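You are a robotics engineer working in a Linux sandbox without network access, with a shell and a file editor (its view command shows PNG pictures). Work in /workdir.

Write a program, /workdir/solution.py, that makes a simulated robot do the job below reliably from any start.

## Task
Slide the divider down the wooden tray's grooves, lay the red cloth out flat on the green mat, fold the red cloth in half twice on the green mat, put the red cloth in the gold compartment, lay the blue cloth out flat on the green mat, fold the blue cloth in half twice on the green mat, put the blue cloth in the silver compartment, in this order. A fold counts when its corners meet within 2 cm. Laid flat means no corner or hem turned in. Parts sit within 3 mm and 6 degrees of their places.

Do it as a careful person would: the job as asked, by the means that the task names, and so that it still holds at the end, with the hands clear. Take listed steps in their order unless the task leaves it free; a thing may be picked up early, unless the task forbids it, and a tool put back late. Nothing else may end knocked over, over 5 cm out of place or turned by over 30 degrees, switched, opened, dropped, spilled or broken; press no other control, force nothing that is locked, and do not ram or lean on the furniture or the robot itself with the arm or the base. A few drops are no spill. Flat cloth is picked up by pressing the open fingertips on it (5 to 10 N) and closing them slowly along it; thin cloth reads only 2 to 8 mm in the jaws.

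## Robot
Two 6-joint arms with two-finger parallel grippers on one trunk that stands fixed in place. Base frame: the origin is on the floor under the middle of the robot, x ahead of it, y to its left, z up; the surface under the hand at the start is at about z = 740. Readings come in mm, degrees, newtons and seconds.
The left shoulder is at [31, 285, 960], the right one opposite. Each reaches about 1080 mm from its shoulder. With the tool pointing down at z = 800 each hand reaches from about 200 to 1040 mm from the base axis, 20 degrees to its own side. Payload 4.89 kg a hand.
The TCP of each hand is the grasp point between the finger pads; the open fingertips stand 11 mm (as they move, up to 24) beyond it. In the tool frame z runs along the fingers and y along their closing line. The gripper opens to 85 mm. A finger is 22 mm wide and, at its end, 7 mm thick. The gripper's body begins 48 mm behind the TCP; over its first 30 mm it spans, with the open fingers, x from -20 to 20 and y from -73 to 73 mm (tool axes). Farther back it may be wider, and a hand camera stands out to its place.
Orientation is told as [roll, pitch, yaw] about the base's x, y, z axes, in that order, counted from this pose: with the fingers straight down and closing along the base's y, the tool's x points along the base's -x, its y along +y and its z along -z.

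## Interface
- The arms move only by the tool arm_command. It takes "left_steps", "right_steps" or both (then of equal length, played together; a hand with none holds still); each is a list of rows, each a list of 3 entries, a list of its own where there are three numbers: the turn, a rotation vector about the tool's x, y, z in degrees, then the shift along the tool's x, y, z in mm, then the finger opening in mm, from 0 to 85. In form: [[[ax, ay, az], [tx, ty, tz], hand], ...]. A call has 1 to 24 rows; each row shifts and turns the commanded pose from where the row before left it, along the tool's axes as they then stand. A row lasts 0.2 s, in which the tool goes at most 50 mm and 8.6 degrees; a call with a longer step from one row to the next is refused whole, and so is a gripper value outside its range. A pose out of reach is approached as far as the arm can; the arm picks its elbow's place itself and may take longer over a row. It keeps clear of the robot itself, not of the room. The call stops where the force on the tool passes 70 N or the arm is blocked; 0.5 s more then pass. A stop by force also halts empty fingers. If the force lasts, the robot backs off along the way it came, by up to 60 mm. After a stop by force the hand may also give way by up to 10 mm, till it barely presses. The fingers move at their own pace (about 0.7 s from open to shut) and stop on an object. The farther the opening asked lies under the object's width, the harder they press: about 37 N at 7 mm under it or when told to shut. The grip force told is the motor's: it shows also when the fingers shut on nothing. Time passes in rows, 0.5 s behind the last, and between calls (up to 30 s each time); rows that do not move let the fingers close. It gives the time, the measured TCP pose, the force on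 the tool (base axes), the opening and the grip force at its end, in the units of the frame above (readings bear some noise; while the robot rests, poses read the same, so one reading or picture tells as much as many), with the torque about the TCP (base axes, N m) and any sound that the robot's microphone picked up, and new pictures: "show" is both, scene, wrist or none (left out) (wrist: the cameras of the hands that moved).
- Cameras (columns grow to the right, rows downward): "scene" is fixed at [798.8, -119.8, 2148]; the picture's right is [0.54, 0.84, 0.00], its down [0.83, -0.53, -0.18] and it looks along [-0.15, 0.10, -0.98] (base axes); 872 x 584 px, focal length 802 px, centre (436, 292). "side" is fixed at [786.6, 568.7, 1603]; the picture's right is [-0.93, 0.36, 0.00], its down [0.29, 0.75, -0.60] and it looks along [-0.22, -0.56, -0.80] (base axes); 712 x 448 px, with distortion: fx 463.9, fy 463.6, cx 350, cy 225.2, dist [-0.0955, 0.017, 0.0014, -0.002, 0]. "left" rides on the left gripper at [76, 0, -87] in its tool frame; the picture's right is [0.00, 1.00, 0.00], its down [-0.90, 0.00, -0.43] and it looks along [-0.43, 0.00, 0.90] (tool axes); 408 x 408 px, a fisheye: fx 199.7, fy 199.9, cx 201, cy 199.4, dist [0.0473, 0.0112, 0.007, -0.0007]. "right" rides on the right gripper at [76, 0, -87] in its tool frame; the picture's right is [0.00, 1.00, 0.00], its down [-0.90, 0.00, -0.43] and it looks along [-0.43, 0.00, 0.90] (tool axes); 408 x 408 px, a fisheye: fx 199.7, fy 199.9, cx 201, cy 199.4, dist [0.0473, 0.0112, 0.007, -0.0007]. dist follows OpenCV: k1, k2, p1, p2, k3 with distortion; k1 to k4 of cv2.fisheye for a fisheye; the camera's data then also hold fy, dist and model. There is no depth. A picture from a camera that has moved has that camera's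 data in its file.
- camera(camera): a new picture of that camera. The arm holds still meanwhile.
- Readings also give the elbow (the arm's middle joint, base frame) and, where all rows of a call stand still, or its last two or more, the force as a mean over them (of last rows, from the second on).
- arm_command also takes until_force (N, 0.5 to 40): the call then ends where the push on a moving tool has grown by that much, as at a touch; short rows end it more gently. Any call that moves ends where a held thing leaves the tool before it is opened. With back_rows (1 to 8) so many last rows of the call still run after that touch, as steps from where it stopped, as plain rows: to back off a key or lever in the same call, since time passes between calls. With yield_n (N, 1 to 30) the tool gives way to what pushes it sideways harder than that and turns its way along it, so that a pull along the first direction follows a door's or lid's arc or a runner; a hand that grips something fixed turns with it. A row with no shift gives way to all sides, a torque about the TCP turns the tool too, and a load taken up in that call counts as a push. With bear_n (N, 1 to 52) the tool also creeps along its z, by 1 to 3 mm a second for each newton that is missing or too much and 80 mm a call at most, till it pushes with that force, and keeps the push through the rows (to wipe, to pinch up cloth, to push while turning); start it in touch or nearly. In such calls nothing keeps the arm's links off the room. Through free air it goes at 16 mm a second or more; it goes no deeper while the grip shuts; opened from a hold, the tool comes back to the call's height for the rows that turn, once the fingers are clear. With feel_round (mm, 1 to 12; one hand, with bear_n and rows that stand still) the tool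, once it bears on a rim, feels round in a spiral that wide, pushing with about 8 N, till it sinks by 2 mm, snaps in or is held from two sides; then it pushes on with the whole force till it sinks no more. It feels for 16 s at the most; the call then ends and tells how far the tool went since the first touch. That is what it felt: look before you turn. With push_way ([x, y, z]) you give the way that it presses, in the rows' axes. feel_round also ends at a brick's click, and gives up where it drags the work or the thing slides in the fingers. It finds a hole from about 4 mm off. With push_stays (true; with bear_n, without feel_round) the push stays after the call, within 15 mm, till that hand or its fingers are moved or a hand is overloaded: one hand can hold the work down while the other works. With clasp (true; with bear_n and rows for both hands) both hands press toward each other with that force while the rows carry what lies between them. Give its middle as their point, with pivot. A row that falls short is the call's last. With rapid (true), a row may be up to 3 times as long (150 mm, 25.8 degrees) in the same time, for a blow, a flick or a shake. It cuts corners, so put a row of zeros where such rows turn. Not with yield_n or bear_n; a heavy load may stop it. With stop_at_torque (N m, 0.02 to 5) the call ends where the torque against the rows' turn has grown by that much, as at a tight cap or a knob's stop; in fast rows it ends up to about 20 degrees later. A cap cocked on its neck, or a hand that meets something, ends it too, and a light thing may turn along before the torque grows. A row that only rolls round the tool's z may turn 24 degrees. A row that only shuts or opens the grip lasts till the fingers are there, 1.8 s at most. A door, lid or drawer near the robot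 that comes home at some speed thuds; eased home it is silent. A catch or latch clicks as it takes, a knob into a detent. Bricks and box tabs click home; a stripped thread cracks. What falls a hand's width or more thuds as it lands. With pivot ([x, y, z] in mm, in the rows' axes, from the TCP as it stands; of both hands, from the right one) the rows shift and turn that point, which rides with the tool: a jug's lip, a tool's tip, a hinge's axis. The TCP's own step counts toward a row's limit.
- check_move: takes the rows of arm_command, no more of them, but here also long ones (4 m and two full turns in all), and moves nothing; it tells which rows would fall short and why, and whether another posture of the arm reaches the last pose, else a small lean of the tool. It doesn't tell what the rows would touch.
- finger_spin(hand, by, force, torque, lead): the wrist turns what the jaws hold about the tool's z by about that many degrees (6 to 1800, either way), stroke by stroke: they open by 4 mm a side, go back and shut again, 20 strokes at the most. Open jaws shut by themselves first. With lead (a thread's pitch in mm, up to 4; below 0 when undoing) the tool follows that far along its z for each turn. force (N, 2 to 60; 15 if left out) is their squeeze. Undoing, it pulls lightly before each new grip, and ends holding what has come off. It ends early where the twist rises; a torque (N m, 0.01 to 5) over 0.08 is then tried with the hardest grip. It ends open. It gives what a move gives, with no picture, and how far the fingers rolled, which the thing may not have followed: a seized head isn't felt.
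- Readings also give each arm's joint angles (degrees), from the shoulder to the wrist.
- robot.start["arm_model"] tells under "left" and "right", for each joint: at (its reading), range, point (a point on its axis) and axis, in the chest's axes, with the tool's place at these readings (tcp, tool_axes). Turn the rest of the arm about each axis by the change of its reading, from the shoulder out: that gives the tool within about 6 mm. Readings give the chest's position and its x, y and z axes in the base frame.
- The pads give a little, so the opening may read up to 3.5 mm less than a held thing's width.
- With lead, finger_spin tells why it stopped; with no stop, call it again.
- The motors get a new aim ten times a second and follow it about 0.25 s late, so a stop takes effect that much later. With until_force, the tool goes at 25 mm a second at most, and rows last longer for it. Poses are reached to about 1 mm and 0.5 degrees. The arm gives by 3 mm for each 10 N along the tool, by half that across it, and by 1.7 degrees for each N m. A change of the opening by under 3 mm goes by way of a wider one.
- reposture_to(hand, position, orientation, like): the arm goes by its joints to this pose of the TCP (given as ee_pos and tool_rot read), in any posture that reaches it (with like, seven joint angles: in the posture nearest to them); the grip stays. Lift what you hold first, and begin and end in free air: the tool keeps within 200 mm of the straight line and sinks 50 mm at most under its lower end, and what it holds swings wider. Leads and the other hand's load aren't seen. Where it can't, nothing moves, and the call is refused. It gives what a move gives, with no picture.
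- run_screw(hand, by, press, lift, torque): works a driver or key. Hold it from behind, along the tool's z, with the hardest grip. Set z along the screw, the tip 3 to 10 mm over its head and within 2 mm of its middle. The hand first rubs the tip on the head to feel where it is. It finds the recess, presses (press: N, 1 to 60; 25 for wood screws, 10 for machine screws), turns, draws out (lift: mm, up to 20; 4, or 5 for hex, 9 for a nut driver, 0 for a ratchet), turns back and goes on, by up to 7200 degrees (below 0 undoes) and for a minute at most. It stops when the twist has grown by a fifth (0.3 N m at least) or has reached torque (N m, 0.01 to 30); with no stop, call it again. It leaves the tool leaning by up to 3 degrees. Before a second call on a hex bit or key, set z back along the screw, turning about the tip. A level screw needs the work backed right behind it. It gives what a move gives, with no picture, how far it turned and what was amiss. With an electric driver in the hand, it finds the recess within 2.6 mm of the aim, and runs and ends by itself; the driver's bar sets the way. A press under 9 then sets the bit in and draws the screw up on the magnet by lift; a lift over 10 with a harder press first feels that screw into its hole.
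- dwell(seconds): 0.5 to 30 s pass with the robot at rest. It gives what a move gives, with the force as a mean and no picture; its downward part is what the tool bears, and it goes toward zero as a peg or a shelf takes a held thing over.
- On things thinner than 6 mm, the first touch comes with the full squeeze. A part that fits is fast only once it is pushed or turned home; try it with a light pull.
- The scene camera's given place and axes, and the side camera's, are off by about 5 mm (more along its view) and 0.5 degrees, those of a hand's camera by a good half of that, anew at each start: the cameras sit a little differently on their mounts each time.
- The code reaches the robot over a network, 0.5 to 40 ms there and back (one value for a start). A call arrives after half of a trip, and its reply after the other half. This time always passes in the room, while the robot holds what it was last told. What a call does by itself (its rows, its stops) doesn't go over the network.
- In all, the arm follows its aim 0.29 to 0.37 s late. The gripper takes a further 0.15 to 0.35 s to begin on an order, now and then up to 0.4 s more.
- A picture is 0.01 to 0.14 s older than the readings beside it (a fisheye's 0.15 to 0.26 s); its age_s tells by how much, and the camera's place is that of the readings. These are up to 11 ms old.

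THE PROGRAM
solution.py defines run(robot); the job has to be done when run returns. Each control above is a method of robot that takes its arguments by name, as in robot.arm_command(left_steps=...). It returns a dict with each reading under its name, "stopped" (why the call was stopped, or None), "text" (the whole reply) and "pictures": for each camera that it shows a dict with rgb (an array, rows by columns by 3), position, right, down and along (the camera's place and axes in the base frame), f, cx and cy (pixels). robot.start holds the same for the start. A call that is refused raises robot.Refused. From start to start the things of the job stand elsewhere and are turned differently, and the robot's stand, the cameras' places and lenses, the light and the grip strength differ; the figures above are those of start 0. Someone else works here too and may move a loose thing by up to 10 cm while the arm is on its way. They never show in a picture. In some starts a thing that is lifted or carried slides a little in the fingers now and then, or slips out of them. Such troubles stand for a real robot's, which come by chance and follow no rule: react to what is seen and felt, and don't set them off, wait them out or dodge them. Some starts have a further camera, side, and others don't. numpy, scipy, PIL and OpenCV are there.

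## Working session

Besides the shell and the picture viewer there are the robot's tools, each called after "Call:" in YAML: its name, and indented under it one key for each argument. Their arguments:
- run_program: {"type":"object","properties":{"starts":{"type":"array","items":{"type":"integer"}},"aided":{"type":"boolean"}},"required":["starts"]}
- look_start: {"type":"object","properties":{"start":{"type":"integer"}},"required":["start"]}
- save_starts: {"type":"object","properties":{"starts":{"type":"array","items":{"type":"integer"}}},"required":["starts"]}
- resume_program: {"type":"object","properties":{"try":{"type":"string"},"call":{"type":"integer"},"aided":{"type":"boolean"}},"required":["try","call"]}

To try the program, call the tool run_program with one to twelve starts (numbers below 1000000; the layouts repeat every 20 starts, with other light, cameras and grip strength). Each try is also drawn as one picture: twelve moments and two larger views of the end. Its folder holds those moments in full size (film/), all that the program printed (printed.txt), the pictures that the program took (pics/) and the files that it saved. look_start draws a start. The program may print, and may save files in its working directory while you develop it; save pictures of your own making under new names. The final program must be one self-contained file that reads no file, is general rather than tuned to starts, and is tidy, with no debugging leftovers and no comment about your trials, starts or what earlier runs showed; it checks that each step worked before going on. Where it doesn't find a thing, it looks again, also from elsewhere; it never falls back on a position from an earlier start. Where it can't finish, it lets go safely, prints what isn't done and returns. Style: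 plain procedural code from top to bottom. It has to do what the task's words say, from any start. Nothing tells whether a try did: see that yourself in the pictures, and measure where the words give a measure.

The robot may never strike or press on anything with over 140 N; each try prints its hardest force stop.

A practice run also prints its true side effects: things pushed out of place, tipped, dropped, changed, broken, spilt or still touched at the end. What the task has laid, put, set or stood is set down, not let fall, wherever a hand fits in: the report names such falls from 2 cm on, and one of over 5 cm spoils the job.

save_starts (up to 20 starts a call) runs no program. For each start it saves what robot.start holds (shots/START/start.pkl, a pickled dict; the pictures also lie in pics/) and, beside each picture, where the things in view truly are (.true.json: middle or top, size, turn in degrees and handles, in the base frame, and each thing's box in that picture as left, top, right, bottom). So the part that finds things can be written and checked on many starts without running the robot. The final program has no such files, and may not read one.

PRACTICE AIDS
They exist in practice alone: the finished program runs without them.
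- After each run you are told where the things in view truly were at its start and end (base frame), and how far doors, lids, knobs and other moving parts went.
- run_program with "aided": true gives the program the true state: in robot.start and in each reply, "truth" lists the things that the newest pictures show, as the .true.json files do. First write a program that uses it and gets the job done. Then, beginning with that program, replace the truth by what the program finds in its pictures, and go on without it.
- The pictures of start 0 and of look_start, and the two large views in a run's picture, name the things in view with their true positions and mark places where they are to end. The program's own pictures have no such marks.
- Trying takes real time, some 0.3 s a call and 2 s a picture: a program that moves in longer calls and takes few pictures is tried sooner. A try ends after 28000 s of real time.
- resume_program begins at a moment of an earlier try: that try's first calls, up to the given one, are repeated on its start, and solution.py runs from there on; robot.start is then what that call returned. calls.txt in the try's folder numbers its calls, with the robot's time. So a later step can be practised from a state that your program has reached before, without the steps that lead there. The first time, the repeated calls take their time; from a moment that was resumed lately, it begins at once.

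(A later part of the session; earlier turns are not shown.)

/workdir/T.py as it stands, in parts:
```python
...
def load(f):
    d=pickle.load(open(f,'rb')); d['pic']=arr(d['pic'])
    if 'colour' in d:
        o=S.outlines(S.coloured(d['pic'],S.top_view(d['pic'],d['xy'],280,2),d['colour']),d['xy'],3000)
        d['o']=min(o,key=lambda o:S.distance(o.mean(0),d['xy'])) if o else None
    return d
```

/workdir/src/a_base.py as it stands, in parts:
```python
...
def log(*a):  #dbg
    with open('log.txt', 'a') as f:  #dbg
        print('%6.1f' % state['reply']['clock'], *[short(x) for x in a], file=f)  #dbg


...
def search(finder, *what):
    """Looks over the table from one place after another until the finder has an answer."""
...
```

View /workdir/pics/a.png

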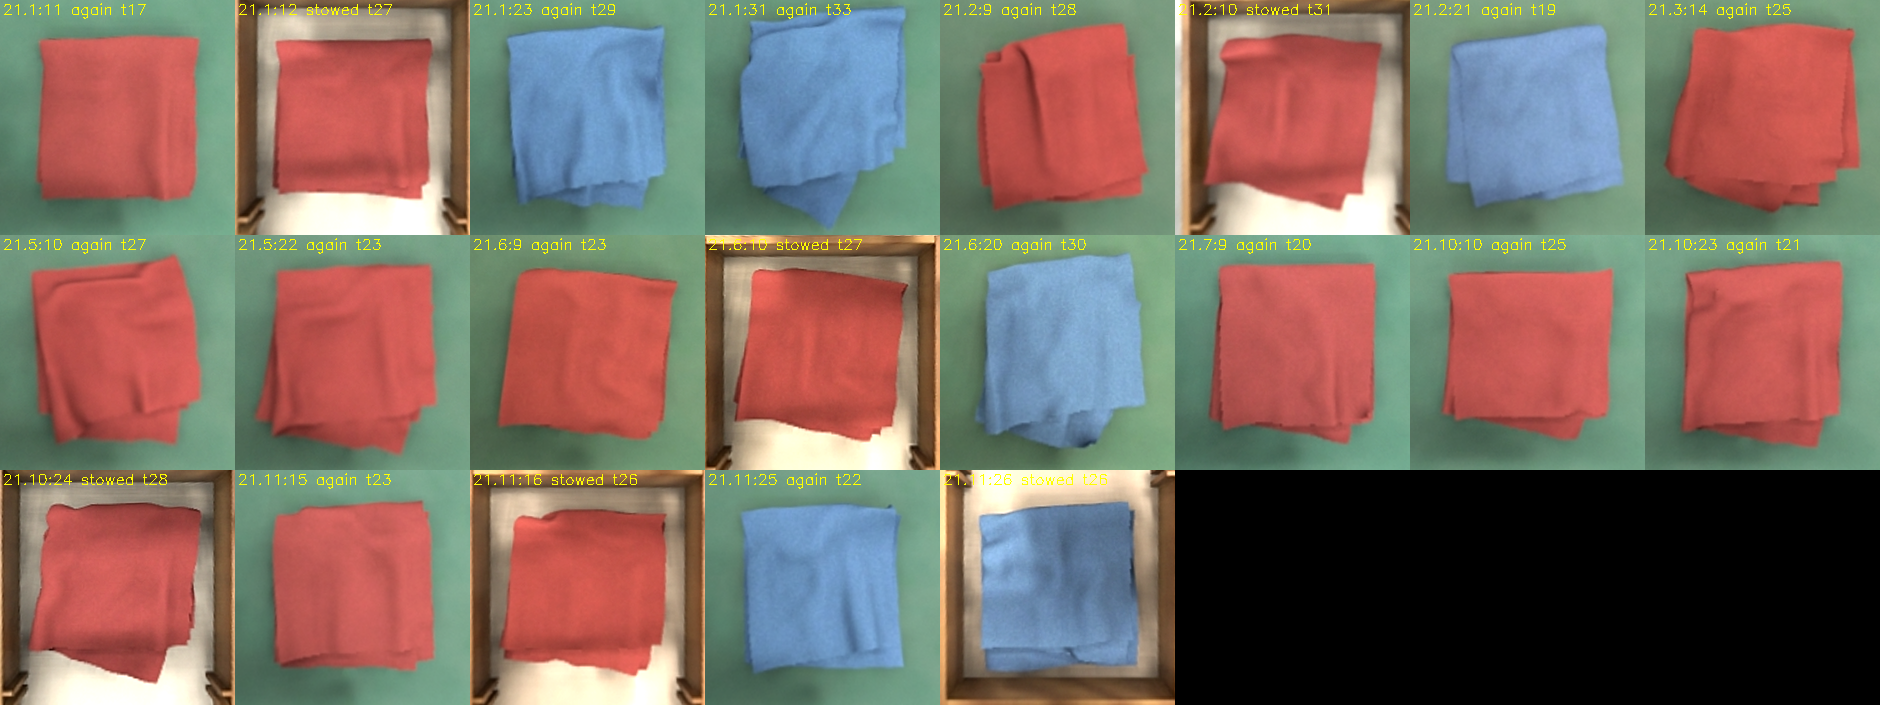

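```bash
cd /workdir; cat > lw.py <<'E'
import sys,glob,pickle,cv2,numpy as np,re
# lw.py size cols half tagregex globs : raw crops round the fingertips
size,cols,half=int(sys.argv[1]),int(sys.argv[2]),int(sys.argv[3]); ims=[]
for g in sys.argv[5:]:
  for d in sorted(glob.glob('runs/'+g),key=lambda d:int(d.split('start')[1].split('_')[0])):
    for f in sorted(glob.glob(d+'/s*.pkl')):
        if not re.search(sys.argv[4],f.split('/')[-1]): continue
        im=pickle.load(open(f,'rb'))['pic']['rgb'][205-half:205+half*2//3,201-half:201+half,::-1]
        im=cv2.resize((255*(im/255.)**0.65).astype(np.uint8),(size,size*5//6),interpolation=cv2.INTER_CUBIC)
        cv2.putText(im,d[6:8]+'.'+d.split('start')[1]+' '+f.split('/')[-1][:-4],(2,14),0,0.5,(0,255,255),1)
        ims.append(im)
while len(ims)%cols: ims.append(ims[0]*0)
cv2.imwrite('pics/a.png',np.vstack([np.hstack(ims[i:i+cols]) for i in range(0,len(ims),cols)]))
E
python3 lw.py 235 8 75 'pinched|lifted' '021_*'
```

```text
(no output)
```

View /workdir/pics/a.png

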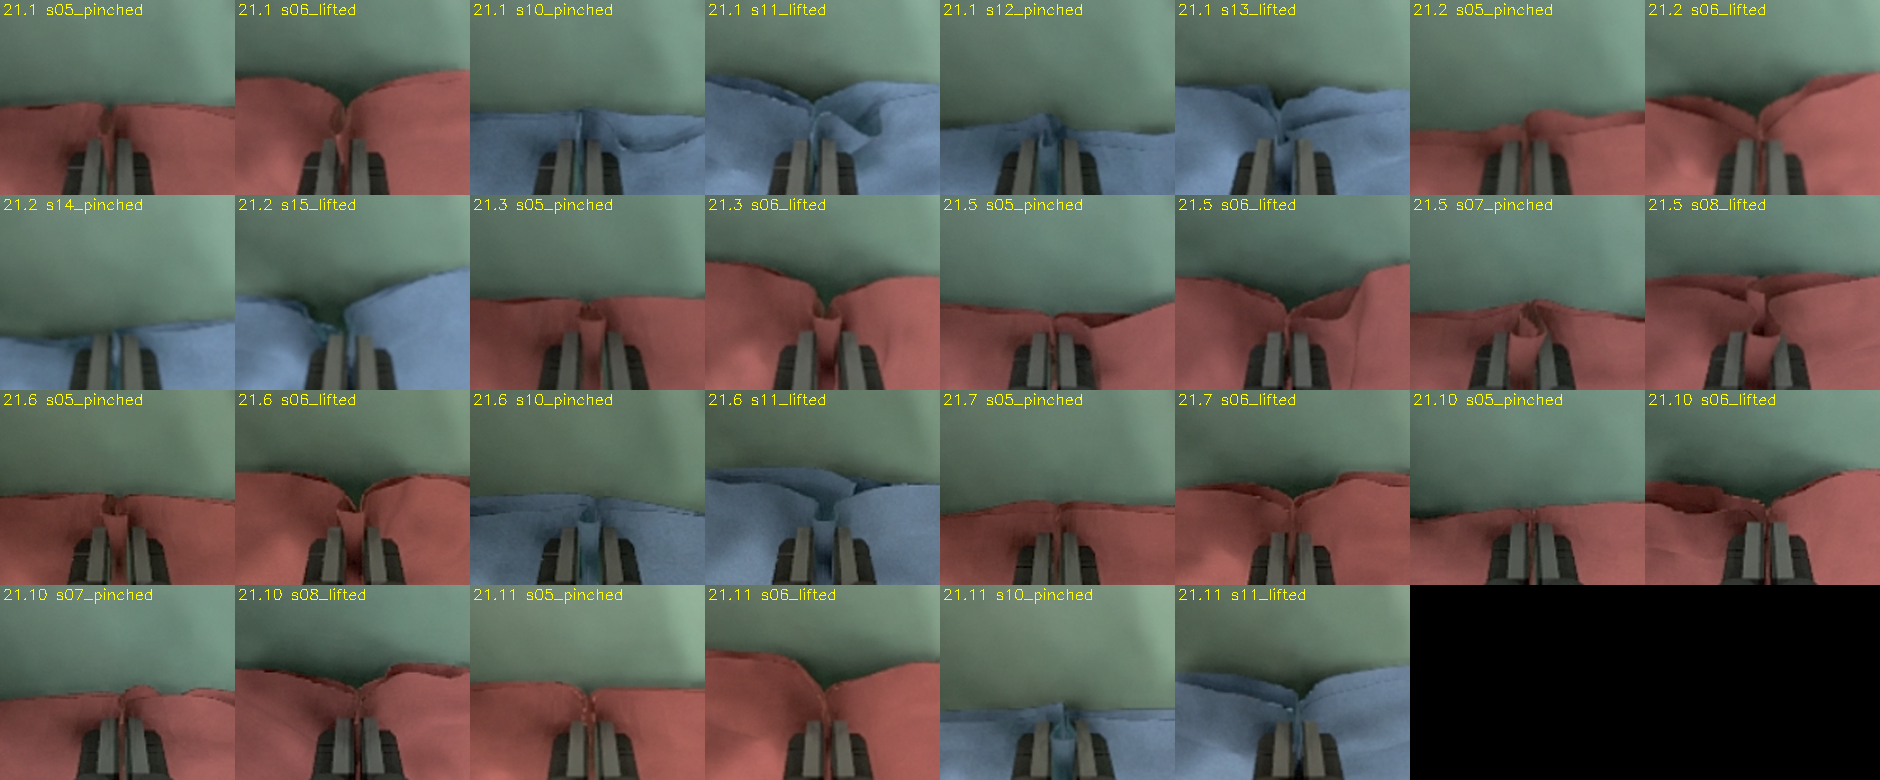

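```bash
cd /workdir; python3 tr.py 158 12 021_start0:9-20 021_start4:3-26 021_start7:14-25 021_start8:10-21 021_start9:3-26
```

```text
(no output)
```

View /workdir/pics/a.png

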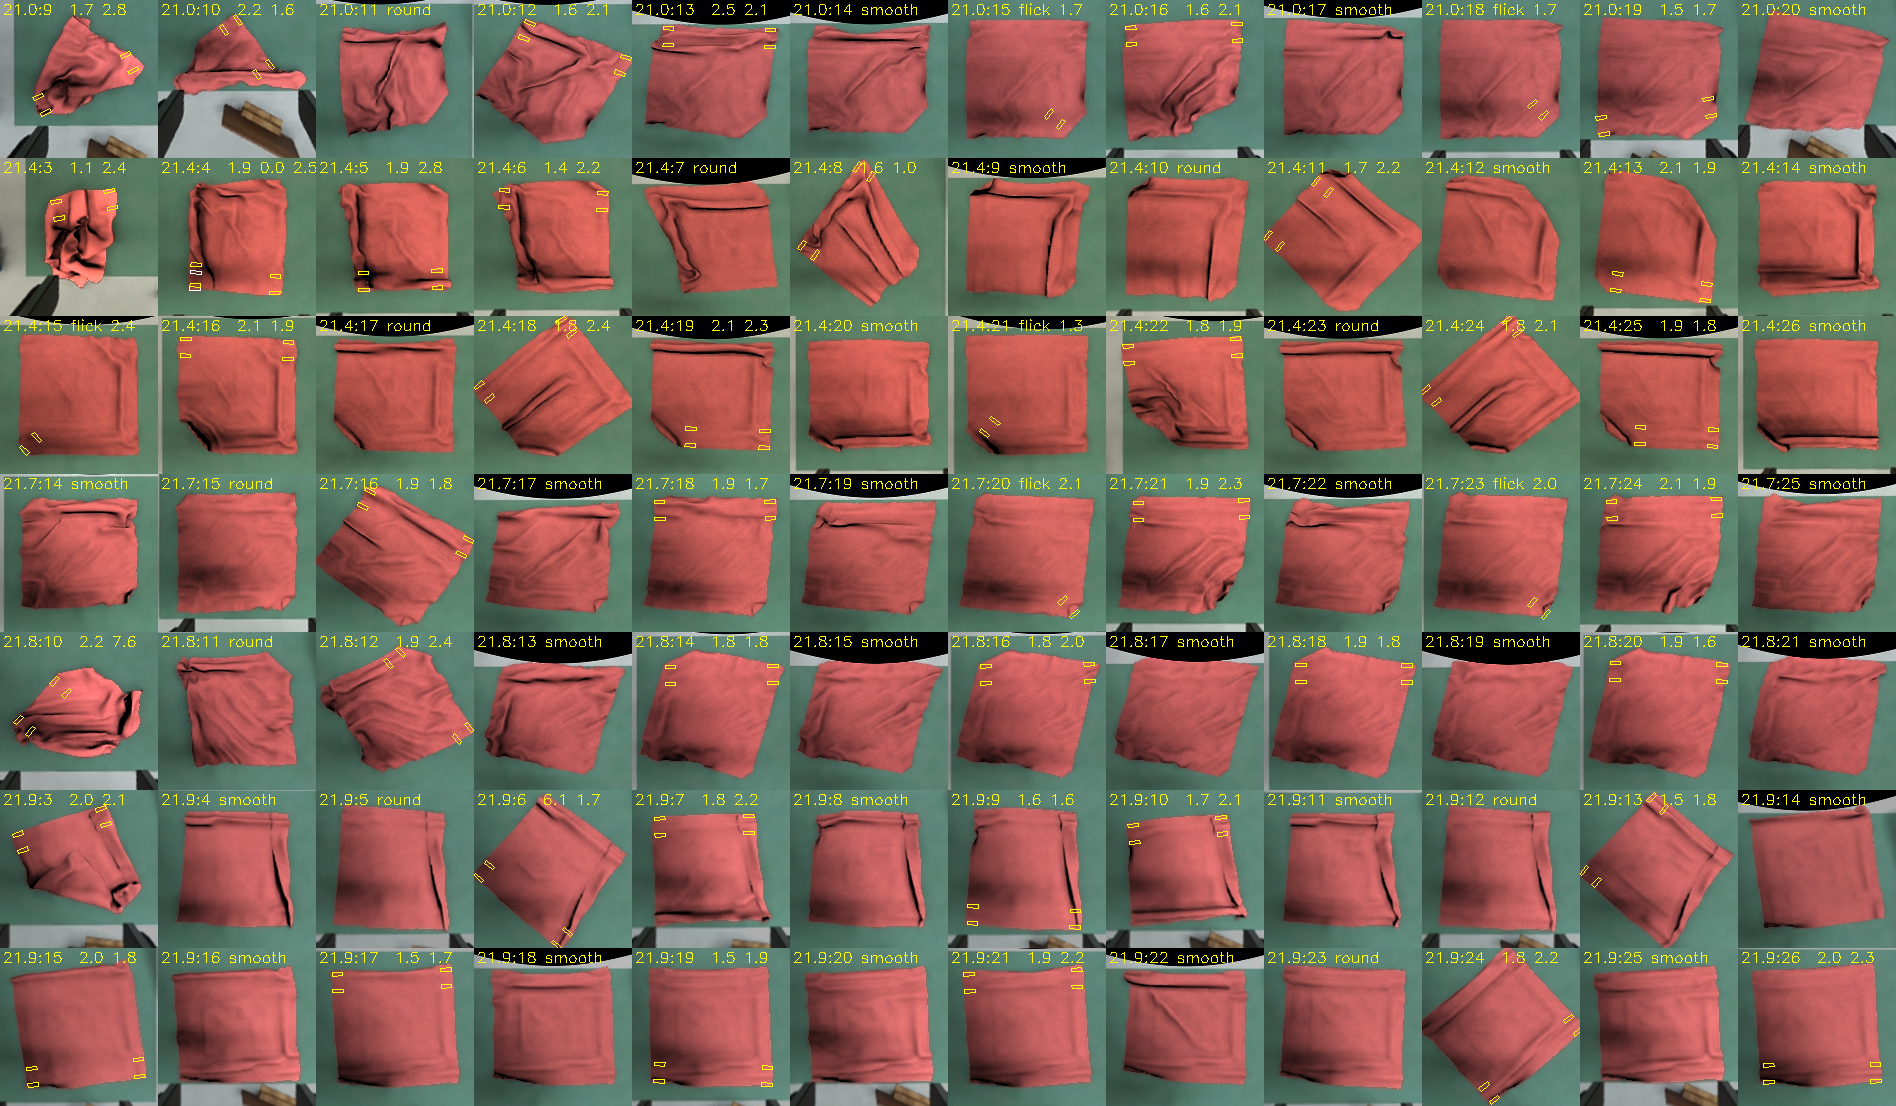

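```bash
cd /workdir; python3 lw.py 235 8 75 'flap' '021_start0' '021_start2' '021_start3' '021_start4' '021_start6'; grep -h -A1 "VARIANT repair" runs/021_start{0,2,3,4,6}/log.txt | grep -v "^--" | paste - - | cut -c1-120; for r in 006 007 011 017 018; do d=$(ls -d runs/${r}_* | head -1); echo $r $(tail -1 $d/log.txt | cut -c1-8) $(( $(stat -c %Y $d/log.txt) - $(stat -c %Y $d/solution.py) )) $(grep -o "real [0-9]*" $d/log.txt | awk '{s+=$2} END {print s}'); done
```

```text
 440.8 VARIANT repair deep	 440.8 FLICK [726.7, 93.7] [-0.658, -0.753] 20.7
 509.6 VARIANT repair deep	 509.6 FLICK [724.8, 117.7] [-0.707, -0.707] 20.2
 577.3 VARIANT repair deep	 577.3 FLICK [731.3, 134.5] [-0.889, -0.458] 21.5
 406.8 VARIANT repair deep	 406.8 FLICK [537.6, 130.2] [0.529, -0.848] 22.2
 211.7 VARIANT repair deep	 211.7 FLICK [683.1, 138.1] [-0.477, -0.879] 12.9
 621.9 VARIANT repair edge	 621.9 FLICK [498.5, 131.0] [0.899, -0.439] 18.2
 400.7 VARIANT repair edge	 400.7 FLICK [699.4, -118.6] [-0.704, 0.71] 13.5
 547.1 VARIANT repair deep	 547.1 FLICK [680.1, -131.7] [-0.774, 0.634] 23.3
 694.8 VARIANT repair deep	 694.8 FLICK [678.5, -125.5] [-0.698, 0.716] 21.5
 555.2 VARIANT repair edge	 555.2 FLICK [695.8, -99.4] [-0.507, 0.862] 8.9
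 578.2 VARIANT repair deep	 578.2 FLICK [704.2, -126.9] [-0.555, 0.832] 9.4
 650.7 VARIANT repair deep	 650.7 FLICK [734.7, -113.7] [-0.763, 0.646] 11.0
 673.9 VARIANT repair edge	 673.9 FLICK [752.2, -117.5] [-0.755, 0.655] 10.7
006 166.1 T 499 89
007 10.7 m 78 12
011 58.6 F 63 44
017 166.3 m 564 558
018 176.4 m 626 617
```

View /workdir/pics/a.png

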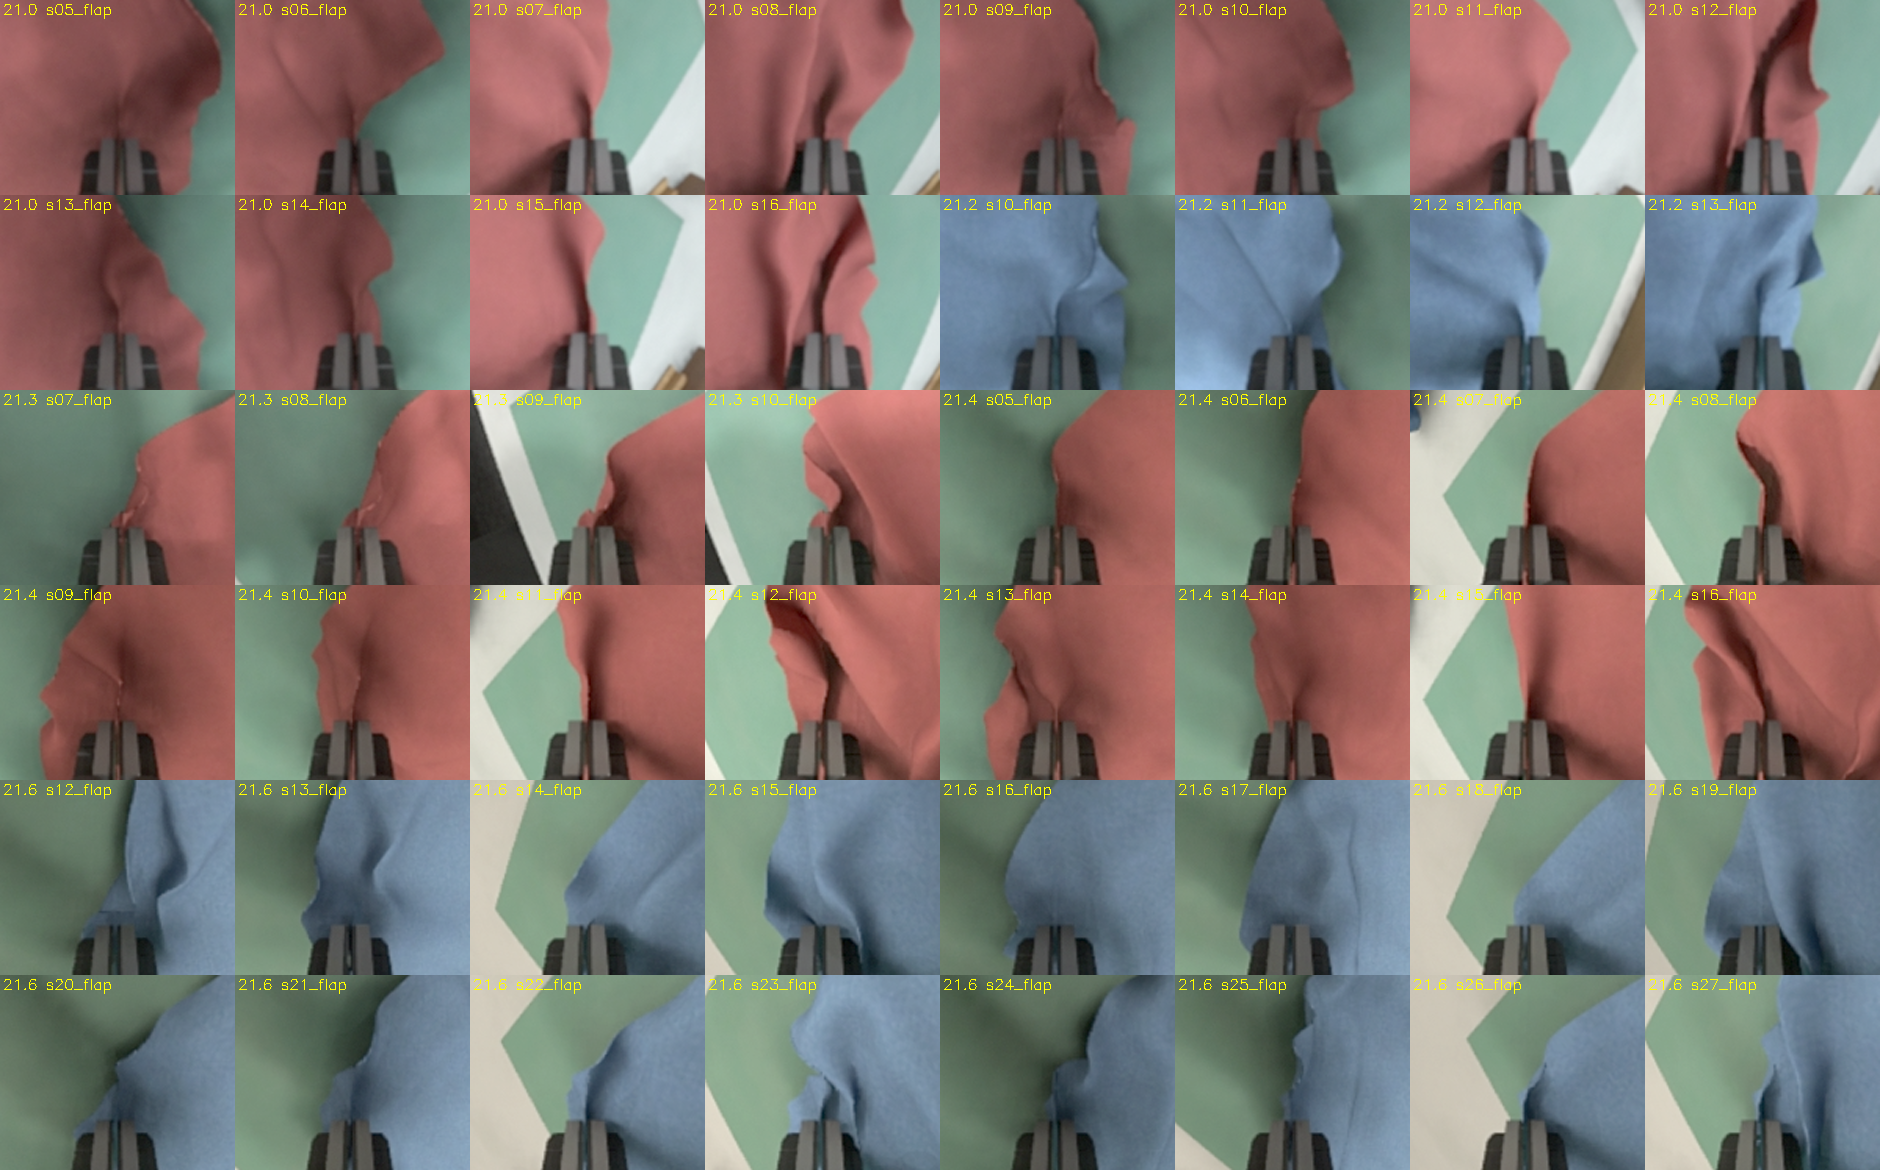

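```bash
cd /workdir; cat > mo.py <<'E'
import sys,glob,re,numpy as np
for g in sys.argv[1:]:
  for d in sorted(glob.glob('runs/'+g),key=lambda d:int(d.split('start')[1].split('_')[0])):
    L=open(d+'/log.txt').read().splitlines(); on=False
    for i,l in enumerate(L):
        w=l.split()
        if len(w)<2: continue
        if w[1]=='VARIANT' and w[2]=='opening2': on=True; op=float(w[3]); out=''
        if on and w[1]=='MOMENT':
            m=eval(l.split('MOMENT')[1]); hs=re.findall(r'\| (\w) e',L[i-1]); rs=re.findall(r' r(\[.*?\])',L[i-1])
            prev=[re.findall(r' f(\[.*?\])',L[i+1])]
            for h,(M,F) in zip(hs,m):
                if h=='l': out+=' share %.2f F%.1f then %s'%(np.dot(M[:2],[.707,.707])/(F[2]*(op/2+3.5)/1000),F[2],prev[0][0])
        if on and w[1]=='PINCH': out+=' P'+l.split('PINCH')[1].split('] [')[0]+']'
        if on and w[1]=='MEASURES':
            mm=re.search(r'MEASURES (\S+) (\S+) stray (\[.*?\]) blunt (\[.*?\]) askew (\S+)',l); on=False
            print(d[5:],op,out,'%sx%s s%.0f b%.0f a%.0f'%(mm[1],mm[2],max(eval(mm[3])),max(eval(mm[4])),float(mm[5])))
E
python3 mo.py '020_*' '021_*'; python3 - <<'E'
import cv2,numpy as np,glob
ims=[cv2.resize(cv2.imread(glob.glob(f'/workdir/shots/{k}/pics/*scene.png')[0]),(620,415)) for k in (0,3,7,9,12,16)]
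cv2.imwrite('/workdir/pics/a.png',np.vstack([np.hstack(ims[:3]),np.hstack(ims[3:])]))
E
```

```text
020_start2 36.0  share -0.59 F3.9 then [0, -2, 7] P [1.9, 2.6] 131.4x141.5 s13 b14 a17
020_start2 36.0  share 1.01 F6.5 then [-2, -1, 7] P [1.4, 2.3] 133.8x138.1 s12 b14 a17
020_start3 42.0  share 0.07 F7.8 then [-1, 2, 8] P [2.9, 2.4] 125.6x133.0 s3 b6 a2
020_start3 42.0  share 0.56 F7.2 then [-2, 1, 8] P [2.3, 1.5] 128.7x134.0 s9 b10 a8
020_start4 42.0  share -0.20 F8.8 then [-2, 0, 9] P [2.2, 1.6] 152.2x168.5 s24 b39 a94
020_start5 42.0  share -0.05 F5.8 then [0, -1, 8] P [2.7, 0.4] 121.5x246.5 s2 b7 a1
020_start5 36.0  share 0.11 F5.8 then [-1, 2, 7] P [1.6, 1.5] 148.1x160.2 s16 b41 a100
020_start6 42.0  share 0.21 F7.0 then [-1, 1, 8] P [1.9, 1.9] 130.7x133.5 s9 b13 a3
020_start7 36.0  share -0.71 F6.5 then [2, 0, 7] P [1.7, 2.2] 132.7x140.5 s13 b10 a12
020_start7 42.0  share -0.14 F6.3 then [1, -1, 8] P [1.7, 2.3] 129.7x135.4 s11 b12 a11
020_start7 42.0  share -0.54 F7.0 then [-1, 0, 7] P [1.4, 2.4] 130.8x136.4 s10 b11 a28
020_start8 36.0  share -0.40 F6.5 then [0, -1, 9] P [2.5, 2.4] 125.5x129.0 s1 b3 a2
020_start8 42.0  share -0.18 F6.4 then [1, 2, 9] P [2.2, 1.7] 127.5x134.9 s6 b11 a7
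020_start9 42.0  share 0.21 F7.0 then [-1, 0, 8] P [2.5, 2.3] 125.7x129.6 s3 b3 a11
020_start9 36.0  share -1.00 F3.6 then [1, -1, 9] P [1.8, 2.1] 129.8x134.2 s2 b4 a4
020_start10 36.0  share -0.38 F5.2 then [1, 1, 8] P [2.4, 2.5] 125.6x129.6 s2 b2 a4
020_start10 36.0  share 1.17 F5.9 then [-1, 1, 8] P [1.5, 2.1] 134.5x139.6 s16 b16 a15
020_start11 42.0  share 0.38 F6.1 then [1, 0, 8] P [9.2, 2.4] 134.8x136.6 s11 b15 a25
021_start1 64.0  share 0.30 F4.7 then [2, -1, 7] P [3.2, 2.8] 125.9x129.5 s3 b5 a5
021_start1 46.0  P [2.3] share 0.22 F8.5 then [-1, 1, 8] P [2.7] 123.5x143.0 s10 b11 a1
021_start1 46.0  P [2.2] share 0.47 F10.9 then [0, -1, 7] P [8.4] 119.6x165.2 s19 b23 a18
021_start2 64.0  P [3.4] share -0.28 F4.3 then [0, 0, 6] P [3.2] 129.6x136.2 s8 b9 a10
021_start2 64.0  P [7.7] share -0.25 F4.0 then [1, 0, 8] P [3.4] 135.9x136.2 s13 b14 a3
021_start3 46.0  share 0.33 F6.5 then [0, -2, 6] P [7.9, 2.5] 135.3x144.8 s19 b23 a25
021_start5 46.0  share 0.58 F6.0 then [2, 0, 6] P [2.4, 2.3] 123.8x142.3 s11 b12 a5
021_start5 64.0  P [2.2] share 0.41 F5.8 then [-2, 1, 7] P [9.3] 128.4x143.0 s12 b13 a11
021_start6 46.0  share 0.04 F6.7 then [1, 0, 8] P [7.6, 1.8] 128.6x128.6 s5 b8 a1
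021_start6 46.0  P [2.0] share 0.50 F6.9 then [0, 0, 8] P [8.7] 129.0x143.0 s13 b17 a29
021_start7 64.0  share 0.26 F6.1 then [-1, -2, 9] P [2.3, 2.7] 128.8x134.1 s11 b13 a1
021_start10 46.0  share 0.36 F6.6 then [0, -2, 5] P [2.4, 2.1] 124.6x130.4 s13 b14 a1
021_start10 46.0  P [2.3] share 0.32 F8.3 then [-3, 1, 9] P [2.5] 123.2x140.0 s8 b10 a4
021_start11 46.0  share 0.78 F8.5 then [-1, 2, 6] P [3.2, 2.6] 126.5x130.6 s5 b7 a3
021_start11 64.0  P [2.9] share 0.39 F8.2 then [-1, 1, 7] P [7.1] 127.0x131.7 s5 b4 a3
```

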